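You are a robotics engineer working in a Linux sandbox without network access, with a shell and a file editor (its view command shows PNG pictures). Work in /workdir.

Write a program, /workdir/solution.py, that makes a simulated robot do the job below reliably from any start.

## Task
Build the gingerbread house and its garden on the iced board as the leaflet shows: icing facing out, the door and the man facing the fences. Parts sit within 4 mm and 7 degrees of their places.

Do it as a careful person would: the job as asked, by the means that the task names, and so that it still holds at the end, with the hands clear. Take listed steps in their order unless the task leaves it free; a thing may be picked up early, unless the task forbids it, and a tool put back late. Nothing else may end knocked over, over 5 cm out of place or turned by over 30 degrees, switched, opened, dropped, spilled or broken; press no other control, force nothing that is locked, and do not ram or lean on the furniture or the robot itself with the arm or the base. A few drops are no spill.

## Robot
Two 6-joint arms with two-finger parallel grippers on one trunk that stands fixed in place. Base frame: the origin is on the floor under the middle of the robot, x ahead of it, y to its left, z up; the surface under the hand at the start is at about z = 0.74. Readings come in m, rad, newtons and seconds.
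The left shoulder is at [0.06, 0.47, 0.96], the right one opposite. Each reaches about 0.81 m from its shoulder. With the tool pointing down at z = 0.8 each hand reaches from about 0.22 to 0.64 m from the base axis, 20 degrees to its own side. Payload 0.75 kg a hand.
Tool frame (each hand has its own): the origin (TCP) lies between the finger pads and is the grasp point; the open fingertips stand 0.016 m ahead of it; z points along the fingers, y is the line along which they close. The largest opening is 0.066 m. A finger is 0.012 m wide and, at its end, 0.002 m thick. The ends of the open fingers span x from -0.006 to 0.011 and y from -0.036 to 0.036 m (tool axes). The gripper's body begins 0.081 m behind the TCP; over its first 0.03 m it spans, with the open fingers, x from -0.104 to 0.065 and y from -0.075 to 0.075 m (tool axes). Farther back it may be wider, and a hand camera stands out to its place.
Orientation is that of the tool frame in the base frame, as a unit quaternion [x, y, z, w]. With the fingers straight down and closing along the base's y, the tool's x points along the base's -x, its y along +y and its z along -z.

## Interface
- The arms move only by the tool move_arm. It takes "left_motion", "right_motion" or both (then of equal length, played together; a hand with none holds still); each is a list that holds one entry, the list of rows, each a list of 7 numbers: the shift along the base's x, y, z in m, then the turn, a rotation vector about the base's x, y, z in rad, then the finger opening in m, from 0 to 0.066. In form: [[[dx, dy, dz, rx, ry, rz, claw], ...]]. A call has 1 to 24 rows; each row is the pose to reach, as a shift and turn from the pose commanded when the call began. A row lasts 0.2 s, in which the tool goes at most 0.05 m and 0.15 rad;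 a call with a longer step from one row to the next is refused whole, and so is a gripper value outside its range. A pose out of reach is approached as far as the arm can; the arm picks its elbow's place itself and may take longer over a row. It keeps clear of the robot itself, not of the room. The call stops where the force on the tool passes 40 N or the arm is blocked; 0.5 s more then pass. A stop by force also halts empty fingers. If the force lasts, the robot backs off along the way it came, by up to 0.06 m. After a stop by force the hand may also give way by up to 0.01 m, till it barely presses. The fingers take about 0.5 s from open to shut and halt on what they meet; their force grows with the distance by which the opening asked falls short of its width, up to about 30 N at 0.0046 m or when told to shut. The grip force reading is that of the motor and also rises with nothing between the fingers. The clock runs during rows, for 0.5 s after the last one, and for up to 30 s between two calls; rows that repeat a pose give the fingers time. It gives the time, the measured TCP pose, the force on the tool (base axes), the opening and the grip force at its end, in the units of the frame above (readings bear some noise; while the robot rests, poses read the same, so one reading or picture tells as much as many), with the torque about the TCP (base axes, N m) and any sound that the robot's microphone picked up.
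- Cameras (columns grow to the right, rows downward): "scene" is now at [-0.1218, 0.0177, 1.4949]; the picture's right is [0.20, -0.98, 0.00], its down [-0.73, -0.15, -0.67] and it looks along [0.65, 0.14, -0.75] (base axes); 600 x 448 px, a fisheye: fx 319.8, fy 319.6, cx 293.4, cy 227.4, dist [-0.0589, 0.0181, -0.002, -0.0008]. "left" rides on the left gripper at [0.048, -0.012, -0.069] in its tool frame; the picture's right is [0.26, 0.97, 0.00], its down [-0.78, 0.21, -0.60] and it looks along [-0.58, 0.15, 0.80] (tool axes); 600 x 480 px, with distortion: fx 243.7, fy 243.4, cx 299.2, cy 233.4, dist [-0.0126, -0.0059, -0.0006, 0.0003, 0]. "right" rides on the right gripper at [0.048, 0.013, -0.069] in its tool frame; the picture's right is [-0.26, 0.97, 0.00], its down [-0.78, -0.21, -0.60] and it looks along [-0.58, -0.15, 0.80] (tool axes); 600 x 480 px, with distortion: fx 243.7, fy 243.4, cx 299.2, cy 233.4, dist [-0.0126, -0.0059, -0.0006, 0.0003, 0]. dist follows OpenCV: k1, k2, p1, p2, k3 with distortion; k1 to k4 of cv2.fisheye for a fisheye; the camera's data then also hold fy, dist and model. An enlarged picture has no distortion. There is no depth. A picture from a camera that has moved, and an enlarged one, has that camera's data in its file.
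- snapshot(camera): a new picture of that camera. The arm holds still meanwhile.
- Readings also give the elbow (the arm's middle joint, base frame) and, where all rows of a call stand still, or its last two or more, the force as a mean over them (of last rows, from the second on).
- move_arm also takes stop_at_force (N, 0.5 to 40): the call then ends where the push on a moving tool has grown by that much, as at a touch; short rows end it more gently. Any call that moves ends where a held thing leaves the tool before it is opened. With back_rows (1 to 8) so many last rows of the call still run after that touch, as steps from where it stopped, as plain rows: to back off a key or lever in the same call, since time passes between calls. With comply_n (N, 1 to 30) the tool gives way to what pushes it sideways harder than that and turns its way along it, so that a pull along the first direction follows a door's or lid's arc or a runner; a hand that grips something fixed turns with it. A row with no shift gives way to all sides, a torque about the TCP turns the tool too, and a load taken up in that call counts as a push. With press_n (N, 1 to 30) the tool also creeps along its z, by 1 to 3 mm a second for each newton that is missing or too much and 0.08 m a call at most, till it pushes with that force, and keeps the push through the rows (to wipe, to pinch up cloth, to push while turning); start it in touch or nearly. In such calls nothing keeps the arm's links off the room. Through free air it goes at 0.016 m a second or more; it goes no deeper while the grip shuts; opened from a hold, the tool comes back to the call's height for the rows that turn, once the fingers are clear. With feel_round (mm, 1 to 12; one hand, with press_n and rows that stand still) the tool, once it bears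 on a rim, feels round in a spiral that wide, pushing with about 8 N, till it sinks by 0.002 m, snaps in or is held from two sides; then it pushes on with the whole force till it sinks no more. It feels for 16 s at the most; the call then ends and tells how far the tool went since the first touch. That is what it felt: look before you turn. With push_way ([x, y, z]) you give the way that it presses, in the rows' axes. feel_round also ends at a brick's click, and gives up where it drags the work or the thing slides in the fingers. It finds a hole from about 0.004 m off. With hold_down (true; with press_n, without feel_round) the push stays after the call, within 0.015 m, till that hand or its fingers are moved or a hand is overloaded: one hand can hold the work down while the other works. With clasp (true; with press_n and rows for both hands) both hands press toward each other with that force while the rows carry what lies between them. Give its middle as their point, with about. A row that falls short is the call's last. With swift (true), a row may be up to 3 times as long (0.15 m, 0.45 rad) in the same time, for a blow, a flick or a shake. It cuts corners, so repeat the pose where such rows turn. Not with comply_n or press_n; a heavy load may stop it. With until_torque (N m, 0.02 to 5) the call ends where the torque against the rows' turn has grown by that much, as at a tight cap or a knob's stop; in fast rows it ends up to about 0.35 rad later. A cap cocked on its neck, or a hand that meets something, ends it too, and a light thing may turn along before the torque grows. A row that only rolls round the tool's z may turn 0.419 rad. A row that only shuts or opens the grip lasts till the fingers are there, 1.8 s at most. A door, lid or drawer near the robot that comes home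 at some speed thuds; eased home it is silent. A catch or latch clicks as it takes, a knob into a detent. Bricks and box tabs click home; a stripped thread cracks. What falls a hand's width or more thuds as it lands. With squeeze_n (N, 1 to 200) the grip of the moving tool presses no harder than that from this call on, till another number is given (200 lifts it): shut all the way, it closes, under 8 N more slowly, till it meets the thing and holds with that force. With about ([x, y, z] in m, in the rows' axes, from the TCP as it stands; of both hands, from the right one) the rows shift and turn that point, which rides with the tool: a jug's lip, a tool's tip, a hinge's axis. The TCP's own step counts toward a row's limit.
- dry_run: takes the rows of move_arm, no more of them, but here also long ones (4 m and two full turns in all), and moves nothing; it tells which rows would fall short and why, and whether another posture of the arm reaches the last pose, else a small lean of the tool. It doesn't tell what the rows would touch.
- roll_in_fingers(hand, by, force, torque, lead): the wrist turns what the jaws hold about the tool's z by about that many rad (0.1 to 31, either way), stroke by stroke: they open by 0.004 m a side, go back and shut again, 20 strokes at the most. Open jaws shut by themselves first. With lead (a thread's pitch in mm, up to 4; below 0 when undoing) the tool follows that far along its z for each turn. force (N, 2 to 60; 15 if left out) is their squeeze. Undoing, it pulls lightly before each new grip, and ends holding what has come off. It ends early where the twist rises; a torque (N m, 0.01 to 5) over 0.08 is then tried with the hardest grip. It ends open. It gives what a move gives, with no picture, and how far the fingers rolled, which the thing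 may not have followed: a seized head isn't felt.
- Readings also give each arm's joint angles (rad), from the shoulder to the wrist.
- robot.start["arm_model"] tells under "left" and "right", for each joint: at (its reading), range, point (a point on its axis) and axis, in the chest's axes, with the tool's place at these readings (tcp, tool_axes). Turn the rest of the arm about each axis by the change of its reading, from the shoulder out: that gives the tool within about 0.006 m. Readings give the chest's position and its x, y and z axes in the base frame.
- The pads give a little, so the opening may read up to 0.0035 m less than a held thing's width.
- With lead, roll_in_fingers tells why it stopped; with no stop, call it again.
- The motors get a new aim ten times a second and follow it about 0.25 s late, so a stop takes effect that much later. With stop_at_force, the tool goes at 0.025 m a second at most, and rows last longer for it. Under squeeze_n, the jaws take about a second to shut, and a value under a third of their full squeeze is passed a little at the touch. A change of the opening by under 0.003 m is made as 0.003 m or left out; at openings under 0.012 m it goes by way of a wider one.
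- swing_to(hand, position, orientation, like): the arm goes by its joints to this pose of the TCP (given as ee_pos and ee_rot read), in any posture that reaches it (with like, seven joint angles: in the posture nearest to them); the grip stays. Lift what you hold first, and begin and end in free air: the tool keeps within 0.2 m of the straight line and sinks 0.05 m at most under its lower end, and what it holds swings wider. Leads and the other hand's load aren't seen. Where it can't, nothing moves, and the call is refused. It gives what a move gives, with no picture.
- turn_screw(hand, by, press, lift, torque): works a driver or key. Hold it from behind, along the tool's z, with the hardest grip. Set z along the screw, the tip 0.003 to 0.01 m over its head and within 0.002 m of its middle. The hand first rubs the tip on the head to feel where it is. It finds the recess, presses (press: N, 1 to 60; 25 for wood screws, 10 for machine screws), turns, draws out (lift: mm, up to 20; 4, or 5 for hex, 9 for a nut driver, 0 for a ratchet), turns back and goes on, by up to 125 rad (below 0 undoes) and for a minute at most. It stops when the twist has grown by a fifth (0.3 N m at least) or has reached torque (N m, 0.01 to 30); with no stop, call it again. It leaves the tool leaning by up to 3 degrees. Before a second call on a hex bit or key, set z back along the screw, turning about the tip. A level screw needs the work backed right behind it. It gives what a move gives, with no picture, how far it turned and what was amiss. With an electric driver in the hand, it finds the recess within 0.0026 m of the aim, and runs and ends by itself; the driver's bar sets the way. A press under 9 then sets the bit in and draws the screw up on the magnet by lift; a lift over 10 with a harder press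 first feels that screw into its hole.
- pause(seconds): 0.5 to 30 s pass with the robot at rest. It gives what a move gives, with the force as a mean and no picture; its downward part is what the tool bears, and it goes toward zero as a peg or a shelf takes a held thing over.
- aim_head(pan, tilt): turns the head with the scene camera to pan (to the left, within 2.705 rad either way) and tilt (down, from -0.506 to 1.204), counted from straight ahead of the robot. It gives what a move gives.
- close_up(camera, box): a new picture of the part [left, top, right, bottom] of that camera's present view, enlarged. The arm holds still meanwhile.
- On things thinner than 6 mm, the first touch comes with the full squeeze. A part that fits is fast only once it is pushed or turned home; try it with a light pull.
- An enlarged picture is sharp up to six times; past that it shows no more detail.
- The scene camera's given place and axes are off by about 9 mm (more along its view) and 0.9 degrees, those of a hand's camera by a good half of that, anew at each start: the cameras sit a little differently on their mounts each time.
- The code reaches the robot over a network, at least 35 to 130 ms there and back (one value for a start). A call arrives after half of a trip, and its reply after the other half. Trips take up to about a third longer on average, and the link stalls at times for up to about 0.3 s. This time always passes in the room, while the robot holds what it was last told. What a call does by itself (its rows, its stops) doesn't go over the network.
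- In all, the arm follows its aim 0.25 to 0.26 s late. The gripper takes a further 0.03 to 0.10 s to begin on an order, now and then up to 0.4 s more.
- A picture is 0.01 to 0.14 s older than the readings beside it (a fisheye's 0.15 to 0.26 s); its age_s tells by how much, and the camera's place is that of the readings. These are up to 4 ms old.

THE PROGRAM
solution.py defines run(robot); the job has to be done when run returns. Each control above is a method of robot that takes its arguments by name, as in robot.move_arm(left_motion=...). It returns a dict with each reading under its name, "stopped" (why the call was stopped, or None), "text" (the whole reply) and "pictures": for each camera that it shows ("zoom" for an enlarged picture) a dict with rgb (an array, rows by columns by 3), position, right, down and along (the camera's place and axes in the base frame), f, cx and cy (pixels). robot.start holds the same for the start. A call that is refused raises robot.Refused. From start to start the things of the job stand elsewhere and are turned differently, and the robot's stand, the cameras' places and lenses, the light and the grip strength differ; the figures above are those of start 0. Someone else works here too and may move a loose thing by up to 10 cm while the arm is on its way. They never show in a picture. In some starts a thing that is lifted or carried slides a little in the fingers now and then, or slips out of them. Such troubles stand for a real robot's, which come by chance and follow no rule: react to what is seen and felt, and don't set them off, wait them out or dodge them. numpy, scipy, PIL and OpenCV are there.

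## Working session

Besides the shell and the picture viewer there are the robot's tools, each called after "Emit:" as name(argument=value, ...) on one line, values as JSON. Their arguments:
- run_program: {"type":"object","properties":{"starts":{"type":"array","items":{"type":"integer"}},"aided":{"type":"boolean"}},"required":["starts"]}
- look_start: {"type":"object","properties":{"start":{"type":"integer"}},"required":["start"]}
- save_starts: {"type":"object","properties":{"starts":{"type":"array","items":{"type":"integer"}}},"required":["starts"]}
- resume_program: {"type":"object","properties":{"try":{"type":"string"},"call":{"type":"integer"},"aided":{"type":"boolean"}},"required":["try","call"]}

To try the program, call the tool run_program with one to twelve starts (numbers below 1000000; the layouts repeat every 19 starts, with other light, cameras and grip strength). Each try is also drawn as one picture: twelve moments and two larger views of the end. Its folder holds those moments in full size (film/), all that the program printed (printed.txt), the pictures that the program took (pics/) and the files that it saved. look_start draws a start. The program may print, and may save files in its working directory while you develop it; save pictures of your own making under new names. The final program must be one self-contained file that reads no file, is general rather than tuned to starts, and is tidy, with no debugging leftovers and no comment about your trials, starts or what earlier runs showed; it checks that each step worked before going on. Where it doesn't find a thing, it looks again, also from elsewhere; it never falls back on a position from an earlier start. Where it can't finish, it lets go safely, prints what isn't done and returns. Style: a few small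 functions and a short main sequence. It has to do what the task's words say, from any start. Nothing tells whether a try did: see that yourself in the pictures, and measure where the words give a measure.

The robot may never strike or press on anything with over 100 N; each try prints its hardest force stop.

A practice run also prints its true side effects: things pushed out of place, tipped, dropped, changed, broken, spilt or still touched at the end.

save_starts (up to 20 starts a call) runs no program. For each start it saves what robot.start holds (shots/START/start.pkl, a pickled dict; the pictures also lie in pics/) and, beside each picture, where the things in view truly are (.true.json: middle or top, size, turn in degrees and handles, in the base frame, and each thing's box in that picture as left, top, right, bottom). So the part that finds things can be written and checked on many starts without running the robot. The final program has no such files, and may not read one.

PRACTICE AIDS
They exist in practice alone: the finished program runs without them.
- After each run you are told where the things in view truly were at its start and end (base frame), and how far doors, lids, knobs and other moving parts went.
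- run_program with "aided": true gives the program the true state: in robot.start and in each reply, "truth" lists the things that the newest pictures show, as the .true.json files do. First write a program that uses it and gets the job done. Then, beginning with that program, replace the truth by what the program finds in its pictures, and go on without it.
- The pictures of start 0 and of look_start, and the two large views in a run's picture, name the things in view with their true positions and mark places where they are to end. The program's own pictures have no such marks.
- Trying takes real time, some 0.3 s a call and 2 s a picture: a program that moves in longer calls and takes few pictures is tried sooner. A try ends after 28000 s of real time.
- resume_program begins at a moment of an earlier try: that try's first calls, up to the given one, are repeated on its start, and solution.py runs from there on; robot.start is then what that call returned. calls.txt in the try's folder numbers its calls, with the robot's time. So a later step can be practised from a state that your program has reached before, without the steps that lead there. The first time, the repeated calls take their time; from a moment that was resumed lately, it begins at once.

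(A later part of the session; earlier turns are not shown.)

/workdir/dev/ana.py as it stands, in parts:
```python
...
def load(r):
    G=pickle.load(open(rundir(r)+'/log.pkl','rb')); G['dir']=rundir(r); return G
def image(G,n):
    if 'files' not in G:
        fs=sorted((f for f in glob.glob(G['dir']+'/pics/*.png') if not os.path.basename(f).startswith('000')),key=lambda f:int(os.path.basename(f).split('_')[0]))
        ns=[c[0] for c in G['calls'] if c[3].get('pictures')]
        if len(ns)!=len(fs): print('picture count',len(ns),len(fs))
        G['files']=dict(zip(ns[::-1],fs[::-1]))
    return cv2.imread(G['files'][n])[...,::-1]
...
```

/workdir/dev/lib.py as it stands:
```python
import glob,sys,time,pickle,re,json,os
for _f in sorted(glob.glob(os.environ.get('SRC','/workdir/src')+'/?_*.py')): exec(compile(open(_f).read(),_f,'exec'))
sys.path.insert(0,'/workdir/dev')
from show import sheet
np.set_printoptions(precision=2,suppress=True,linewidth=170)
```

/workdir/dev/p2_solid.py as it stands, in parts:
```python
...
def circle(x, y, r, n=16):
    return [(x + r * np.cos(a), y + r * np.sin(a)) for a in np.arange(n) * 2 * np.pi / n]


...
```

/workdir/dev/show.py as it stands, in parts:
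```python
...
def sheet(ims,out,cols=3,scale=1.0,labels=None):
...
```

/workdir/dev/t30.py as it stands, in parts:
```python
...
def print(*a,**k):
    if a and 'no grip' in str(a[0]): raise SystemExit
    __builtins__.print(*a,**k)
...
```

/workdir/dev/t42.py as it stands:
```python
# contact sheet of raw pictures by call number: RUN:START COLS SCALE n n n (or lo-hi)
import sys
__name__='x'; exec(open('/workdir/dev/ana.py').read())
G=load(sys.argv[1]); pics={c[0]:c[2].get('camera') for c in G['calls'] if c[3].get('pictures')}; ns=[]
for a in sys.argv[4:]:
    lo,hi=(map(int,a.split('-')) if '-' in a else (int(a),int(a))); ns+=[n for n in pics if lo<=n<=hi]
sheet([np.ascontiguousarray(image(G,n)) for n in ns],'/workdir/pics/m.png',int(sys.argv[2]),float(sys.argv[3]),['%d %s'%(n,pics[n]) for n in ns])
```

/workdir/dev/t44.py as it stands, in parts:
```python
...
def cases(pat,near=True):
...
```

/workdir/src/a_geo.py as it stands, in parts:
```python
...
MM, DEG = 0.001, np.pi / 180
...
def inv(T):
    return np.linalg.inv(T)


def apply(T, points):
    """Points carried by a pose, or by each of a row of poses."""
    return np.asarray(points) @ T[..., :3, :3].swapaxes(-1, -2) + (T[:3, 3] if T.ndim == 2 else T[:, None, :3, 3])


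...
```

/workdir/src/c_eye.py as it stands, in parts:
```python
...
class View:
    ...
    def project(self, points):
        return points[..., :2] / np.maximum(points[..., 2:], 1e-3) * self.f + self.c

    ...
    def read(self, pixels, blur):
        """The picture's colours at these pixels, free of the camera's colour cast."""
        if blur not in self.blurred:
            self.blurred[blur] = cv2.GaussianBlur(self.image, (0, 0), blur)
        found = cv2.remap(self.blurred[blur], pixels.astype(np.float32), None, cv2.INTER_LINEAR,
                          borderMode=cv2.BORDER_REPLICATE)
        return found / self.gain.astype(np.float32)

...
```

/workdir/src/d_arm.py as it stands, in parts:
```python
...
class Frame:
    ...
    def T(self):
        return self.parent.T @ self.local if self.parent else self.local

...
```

```bash
cd /workdir && (timeout 550 python dev/t44.py '14:(50|57|68) ' f > /tmp/a.txt 2>&1 & timeout 550 python dev/t44.py '14:(52|51) ' f > /tmp/b.txt 2>&1; wait); cat /tmp/a.txt /tmp/b.txt | sed 's/ e[0-9]* t[0-9]*//; s/ t[0-9]* / /; s/ [0-9.]*s$//; s/spot //; s/  */ /g' | awk '{printf "%s;  ", $0} END {print ""}' | cut -c1-7000
```

```text
50 67 red 2 [-328. -169. 61.] 0;  50 71 red 2 [-328. 120. 63.] 0;  50 75 red 2 [-330. -105. 61.] 0;  50 82 red 2 [-320. 697. 20.] 0;  50 86 red 2 [-320. 604. 41.] 0;  50 90 red 2 [-319. 434. 44.] 0;  57 67 red 2 [-601. 866. 7.] | 0 -0.00/0.05 2;  57 69 red 3 [-611. 937. 24.] 0;  57 71 red 4 [-603. 944. 35.] 0;  57 76 red 2 [-598. 490. 36.] | -69 -0.00/0.08 1;  57 79 red 3 [-603. 534. 33.] 0;  57 81 red 4 [-612. 531. 26.] 0;  57 88 red 2 [-601. 800. -9.] | 0 0.00/0.06 1;  57 90 red 3 [-612. 867. 19.] 0;  57 92 red 4 [-611. 891. 29.] 0;  57 102 red 2 [-600. 154. 26.] | -118 -0.00/0.09 1;  57 104 red 3 [-605.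 108. 36.] | 0 0.00/0.06/0.02 2;  57 106 red 4 [-609. 93. 27.] | -39 0.00/0.08/0.05/-0.01 1;  57 111 red 2 [-599. 280. 35.] | 0 0.00/0.07 2;  57 113 red 3 [-614. 225. 25.] 0;  57 116 red 4 [-613. 215. 29.] | -127 -0.01/0.05/0.04/-0.01 1;  57 122 red 2 [-600. 206. 20.] | -42 -0.00/0.09 1;  57 124 red 3 [-605. 150. 35.] 0;  57 126 red 4 [-609. 155. 24.] | -10 -0.00/0.04/0.00/0.00 1;  57 136 red 2 [-600. 862. 12.] | -18 0.00/0.06 1;  57 138 red 3 [-611. 936. 20.] 0;  57 140 red 4 [-603. 943. 35.] 0;  57 145 red 2 [-599. 668. 14.] | 0 0.00/0.06 1;  57 147 red 3 [-613. 715. 24.] 0;  57 150 red 4 [-614. 708. 18.] | -25 -0.00/0.01/0.02/0.03 2;  57 155 red 2 [-599. 803. 15.] 0;  68 81 red 2 [-468. 445. 18.] 0;  68 85 red 2 [-468. 355. 12.] | -16 0.00/0.06 1;  68 87 red 3 [-471. 381. 35.] 0;  68 89 red 4 [-483. 391. 17.] 0;  68 94 red 2 [-466. -25. 25.] | 0 0.00/0.08 2;  68 96 red 3 [-480. -76. 24.] | 0 0.00/0.04/-0.00 1;  68 99 red 4 [-481. -86. 23.] 0;  68 108 red 2 [-465. 140. 27.] | 0 0.00/0.05 1;  68 111 red 3 [-481. 195. 29.] | 0 0.00/0.02/0.03 1;  68 115 red 2 [-465. 317. 26.] | 0 0.00/0.06 1;  68 117 red 3 [-471. 354. 38.] 0;  68 119 red 4 [-484. 359. 18.] 0;  68 124 red 2 [-465. 268. 21.] | -44 0.00/0.08 1;  68 126 red 3 [-471. 316. 37.] 0;  68 128 red 4 [-483. 313. 17.] | -82 -0.00/0.06/0.00/0.08 1;  51 77 yel 2 [-588. -417. 91.] | -48 0.03/0.07 1;  51 80 yel 3 [-584. -444. 56.] | -6 0.00/0.04/0.02 1;  51 82 yel 4 [-590. -430. 29.] | 0 -0.02/0.00/0.07/0.02 1;  51 95 yel 2 [-395. 174. 41.] 0;  51 99 yel 2 [-396. -47. 43.] | 0 0.00/0.05 2;  51 101 yel 3 [-409. -91. 21.] 0;  51 103 yel 4 [-406. -110. 18.] 0;  51 108 yel 2 [-396. 28. 41.] 0;  51 116 yel 2 [-397. 491. 34.] 0;  51 121 yel 2 [-400. 36. 52.] 0;  51 126 yel 2 [-398. 108. 35.] 0;  51 132 yel 2 [-396. -370. 10.] 0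;  51 136 yel 2 [-397. -256. 16.] 0;  51 143 yel 2 [-394. 587. 33.] 0;  51 147 yel 2 [-393. 641. 45.] 0;  51 151 yel 2 [-394. 539. 32.] 0;  51 159 yel 2 [-391. 212. -19.] | 0 0.00/0.06 1;  51 161 yel 3 [-411. 279. 24.] 0;  51 164 yel 4 [-411. 267. 21.] 0;  51 174 yel 2 [-391. 331. 26.] 0;  51 178 yel 2 [-393. 560. 2.] 0;  51 183 yel 2 [-392. 381. 20.] 0;  52 60 red 2 [-768. 953. 96.] | -43 0.04/0.06 1;  52 63 red 3 [-772. 982. 65.] 0;  52 65 red 4 [-818. 961. 33.] 0;  52 76 red 2 [-813. 1. 92.] 0;  52 80 red 2 [-820. 131. 93.] 0;  52 89 red 2 [-572. 240. 21.] 0;  52 94 red 2 [-572. 172. 11.] | 0 0.00/0.07 1;  52 96 red 3 [-587. 132. 27.] 0;  52 99 red 4 [-589. 128. 19.] | -36 0.00/0.01/0.03/0.01 1;  52 105 red 2 [-572. 300. 22.] | 0 0.00/0.06 1;  52 108 red 3 [-584. 249. 31.] 0;  52 111 red 4 [-585. 253. 30.] | -19 0.00/0.03/0.05/0.01 1;  52 118 red 2 [-573. -176. 16.] | 0 0.00/0.05 2;  52 120 red 3 [-578. -237. 31.] | -27 0.00/0.01/0.06 1;  52 122 red 4 [-583. -245. 24.] | -71 0.00/0.06/0.01/0.04 2;  52 127 red 2 [-571. 187. 48.] 0;  52 131 red 2 [-572. 101. 39.] | 0 0.00/0.05 2;  52 133 red 3 [-587. 46. 23.] 0;  52 135 red 4 [-582. 45. 28.] 0;  52 143 red 2 [-572. 443. 54.] 0;  52 145 red 3 [-589. 495. 28.] 0;  52 147 red 4 [-584. 529. 17.] 0;  52 153 red 2 [-572. 476. 18.] 0;  52 157 red 2 [-570. 608. 61.] | 0 0.00/0.04 1;  52 160 red 3 [-581. 653. 19.] 0;  52 162 red 4 [-585. 661. 17.] 0;  52 177 red 2 [-571. 157. 33.] | 0 0.00/0.05 1;  52 179 red 3 [-587. 105. 26.] 0;  52 181 red 4 [-585. 107. 29.] 0;  52 187 red 2 [-396. -181. 25.] 0;  52 204 red 2 [ 67. 429. -1.] 0;  52 212 red 2 [-566. -37. -8.] | -66 0.00/0.05 1;  52 214 red 3 [-582. -104. 17.] | -19 -0.01/-0.01/0.06 1;  52 216 red 4 [-577. -119. 23.] | -63 -0.00/0.02/0.01/0.02 1;  52 221 red 2 [-567. 11. -34.]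 0;  52 231 red 2 [-319. -186. 25.] 0;  52 236 red 2 [-376. -190. 24.] 0;  52 241 red 2 [-703. -277. -9.] | -94 0.02/0.09 1;  52 243 red 3 [-650. -270. 18.] | -42 0.00/0.02/0.07 1;  52 253 red 2 [ 81. 431. -2.] 0;  52 260 red 2 [ 24. 433. -2.] 0;  52 275 red 2 [86. 58. -3.] 0;  52 284 red 2 [-87. 406. 1.] 0;  52 290 red 2 [ 86. 435. -1.] 0;  52 300 red 2 [-568. -177. 2.] 0;  52 304 red 2 [-568. -226. -15.] | -32 0.00/0.07 1;  52 306 red 3 [-609. -286. 41.] 0;  52 308 red 4 [-629. -272. 29.] 0;  52 313 red 2 [-567. -277. 20.] | -55 0.00/0.04 1;  52 315 red 3 [-618. -296. 58.] | -45 0.00/0.05/0.00 1;  52 317 red 4 [-636. -270. 33.] 0;  
```

```bash
cd /workdir && diff -r old/src_4 src | head -60; timeout 100 python dev/t42.py 14:65 4 0.5 76-80 104-106 245-247; timeout 100 python dev/ana.py 14:65 ls | grep '#' | tr '\n' ' ' | cut -c1-1800
```

```text
diff -r old/src_4/b_shapes.py src/b_shapes.py
157c157
<     head = lathe(0, 0, [(r, 63.4 + z) for r, z in arc(0, 0, 11.4, -80, 80, 8)], 16)
---
>     head = lathe(0, 0, [(r, BALL + z) for r, z in arc(0, 0, 11.4, -80, 80, 8)], 16)
160c160
<     pinches = [Pinch((0, 0, 63.4), rot(Y * slant * DEG) @ X, 24, 5, abs(slant) / 25) for slant in range(-54, 55, 18)]
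---
>     pinches = [Pinch((0, 0, BALL), rot(Y * slant * DEG) @ X, 24, 5, abs(slant) / 25) for slant in range(-54, 55, 18)]
181c181
< APEX, PEG, LEAN = 120.8, 48, 29
---
> APEX, PEG, BALL, LEAN = 120.8, 48, 63.4, 29
diff -r old/src_4/c_eye.py src/c_eye.py
321,322c321,323
<     chance, middle, size = np.random.default_rng(0), pose(kind.look.skin[0].mean(0)), kind.look.radius / MM
<     for mm in 0.6 * size, 0.25 * size, 0.1 * size:
---
>     chance, size = np.random.default_rng(0), kind.look.radius / MM
>     middle = at(z=BALL) if kind in LOLLIES else pose(kind.look.skin[0].mean(0))
>     for mm in size * np.array([0.6, 0.25, 0.1, 0.04]):
#321 !! can't find the yellow lollipop #321 pick_up left window gable #332 put_down left window gable #356 pick_up left door gable #370 put_down left door gable #398 pick_up left side wall #408 put_down left side wall #434 pick_up left side wall #447 hand_over left side wall #466 put_down right side wall #504 pick_up left roof #514 put_down left roof #540 !! the roof goes askew #544 put_down left roof #562 !! the roof goes askew #565 put_down left roof #582 !! the left arm can't reach #585 hand_over left roof #604 hand_over right roof #621 put_down left roof #643 pick_up left roof #655 put_down left roof #689 pick_up right candy stick #699 put_down right candy stick #732 !! no grip gets the window gable to its place #746 pick_up right tree #756 hand_over right tree #772 put_down left tree #795 pick_up right tree #808 put_down right tree #829 pick_up right red lollipop #844 put_down right red lollipop #896 !! row 1 steps farther than a row can; nothing moved #898 !! row 1 steps farther than a row can; nothing moved #899 !! row 1 steps farther than a row can; nothing moved #900 !! row 1 steps farther than a row can; nothing moved #900 !!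 Not done: yellow lollipop, man, fence, fence 
```

View /workdir/pics/m.png

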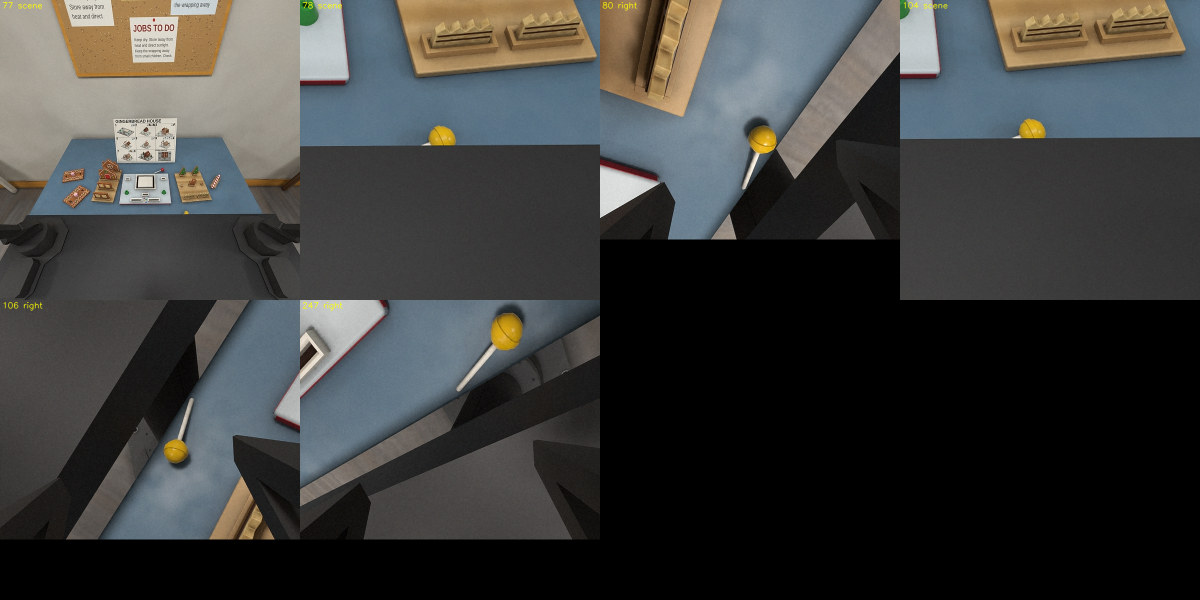

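```bash
cd /workdir && cat > dev/t45.py <<'E'
import sys
sys.argv=['x','-']; exec(open('/workdir/dev/t44.py').read())
ims=[]
for c,w,part,vs,spot,tr in cases('14:65 yellow lollipop (80|106|247)|14:37 red lollipop 63|14:50 red lollipop 67',True):
    for v in vs[-1:]+vs[:1]*(c['n']==80):
        im=np.ascontiguousarray(v.image.astype(np.uint8))
        for (x,z),col in ((180,835),(255,0,0)),((195,800),(0,255,0)),((160,835),(255,255,0)),((170,780),(0,255,255)),((190,740),(255,0,255)):
            p=apply(inv(v.T),np.array([(x,y,z) for y in range(-620,620,8)])*MM); p=v.project(p[p[:,2]>0.02])
            for u in p[(np.abs(p)<2000).all(1)]: cv2.circle(im,(int(u[0]),int(u[1])),1,col,-1)
        ims.append(im); print(c['R'],c['n'],v.T[:3,3])
sheet(ims,'/workdir/pics/m.png',3,0.7,['']*len(ims))
E
timeout 200 python dev/t45.py; cat > /tmp/q.py <<'E'
__name__='x'; exec(open('/workdir/dev/ana.py').read())
G=load('14:65')
for n,name,kw,o in G['calls']:
    if 888<=n<=898:
        side='left' if 'left_motion' in kw else 'right'
        if name=='move_arm': r=np.array(kw[side+'_motion'][0]); print(n,side,len(r),r[0,:6].round(3),r[-1,:6].round(3),o.get('refused') or (np.array(o[side+'_joint angles']),o[side+'_ee_pos'],o['stopped']))
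        else: print(n,name)
E
timeout 100 python /tmp/q.py
```

```text
14:37 63 [ 0.38 -0.41  0.95]
14:65 80 [ 0.33 -0.26  0.94]
14:65 80 [-0.12 -0.    1.5 ]
14:65 106 [ 0.3  -0.25  1.  ]
14:65 247 [ 0.25 -0.23  0.98]
888 close_up
889 right 21 [ 0.  0. -0.  0. -0.  0.] [-0.28  0.25 -0.1  -0.16 -0.23  1.8 ] (array([ 2.65, -0.53,  0.  ,  2.34, -0.18,  1.52,  0.87]), [-0.0589, -0.3668, 0.9838], None)
890 close_up
891 right 21 [-0.    0.    0.   -0.01 -0.   -0.  ] [ 0.28 -0.26  0.1   0.16  0.23 -1.79] (array([-0.75, -0.45,  0.  ,  1.94, -0.01,  1.65, -0.76]), [0.2208, -0.6223, 1.0802], None)
892 close_up
893 left 18 [ 0.  0.  0.  0.  0. -0.] [ 0.05 -0.48 -0.04  0.18 -0.29 -0.17] (array([ 1.18,  0.11,  0.  ,  1.55, -0.34,  1.53,  1.03]), [0.2662, 0.1423, 1.0341], None)
894 left 18 [-0.02 -0.02 -0.   -0.02 -0.02 -0.01] [-0.52 -0.05 -0.07 -0.52 -0.1  -0.27] (array([ 2.13,  0.4 ,  0.  ,  1.36, -0.51,  1.47,  1.89]), [-0.0964, 0.0341, 0.9843], None)
895 close_up
896 left 16 [ 0.16 -0.06  0.03  0.17 -0.04  0.1 ] [0.58 0.13 0.09 0.56 0.2  0.29] row 1 steps farther than a row can; nothing moved
897 left 1 [0. 0. 0. 0. 0. 0.] [0. 0. 0. 0. 0. 0.] (array([ 2.13,  0.4 ,  0.  ,  1.36, -0.51,  1.47,  1.9 ]), [-0.0966, 0.0336, 0.9843], None)
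898 left 16 [ 0.16 -0.06  0.03  0.17 -0.04  0.1 ] [0.58 0.13 0.09 0.56 0.2  0.29] row 1 steps farther than a row can; nothing moved
```

View /workdir/pics/m.png

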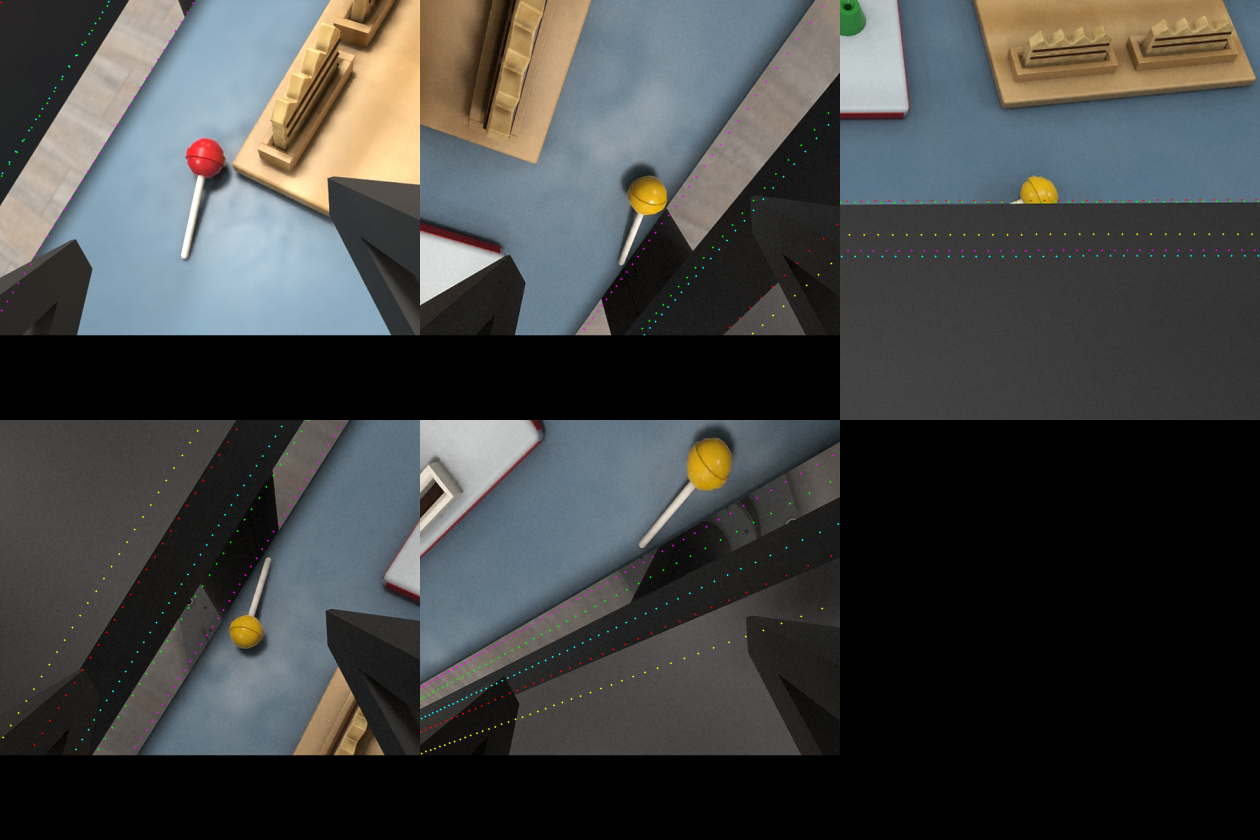

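```bash
cd /workdir && cat > /tmp/q.py <<'E'
__name__='x'; exec(open('/workdir/dev/ana.py').read())
G=load('14:65')
for n,name,kw,o in G['calls']:
    if n in(894,): print(n,o['text'][:600])
import collections
C=collections.Counter()
for R in glob.glob('/workdir/runs/01[24]_*'):
    G=load(os.path.basename(R))
    for n,name,kw,o in G['calls']:
        if name=='move_arm' and 'text' in o:
            t=o['text'].split('time')[0].strip()
            C[re.sub(r'[-0-9.]+','#',t)[:260]]+=1
            if 'short' in t: print(R[-7:],n,re.sub(r'\s+',' ',t)[:200])
for k,v in C.most_common(12): print(v,repr(k))
E
timeout 300 python /tmp/q.py | cut -c1-420 | tail -40
```

```text
894 time: 1882.1
left_ee_pos: [-0.0964, 0.0341, 0.9843]
left_ee_rot: [0.146, 0.956, -0.068, 0.243]
left_wrist_force: [1.6, 4.4, -0.4]
left_moment: [0.12, -0.02, 0.06]
left_finger_gap: 0.0659
left_gripper_force: 0.0
left_joint angles: [2.126, 0.396, 0.0, 1.36, -0.508, 1.471, 1.894]
left_elbow: [-0.0301, 0.325, 1.2139]
left hand out of reach, approached as far as the arm can: row 12 (row 12: the arm would meet the robot's body; short by 0.003 m and 0.0 rad)
right_ee_pos: [0.2211, -0.6228, 1.0813]
right_ee_rot: [-0.003, 1.0, -0.002, -0.001]
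right_wrist_force: [-0.6, 0.5, -1.4]
right_moment: [-0.04, -
8646 ''
```

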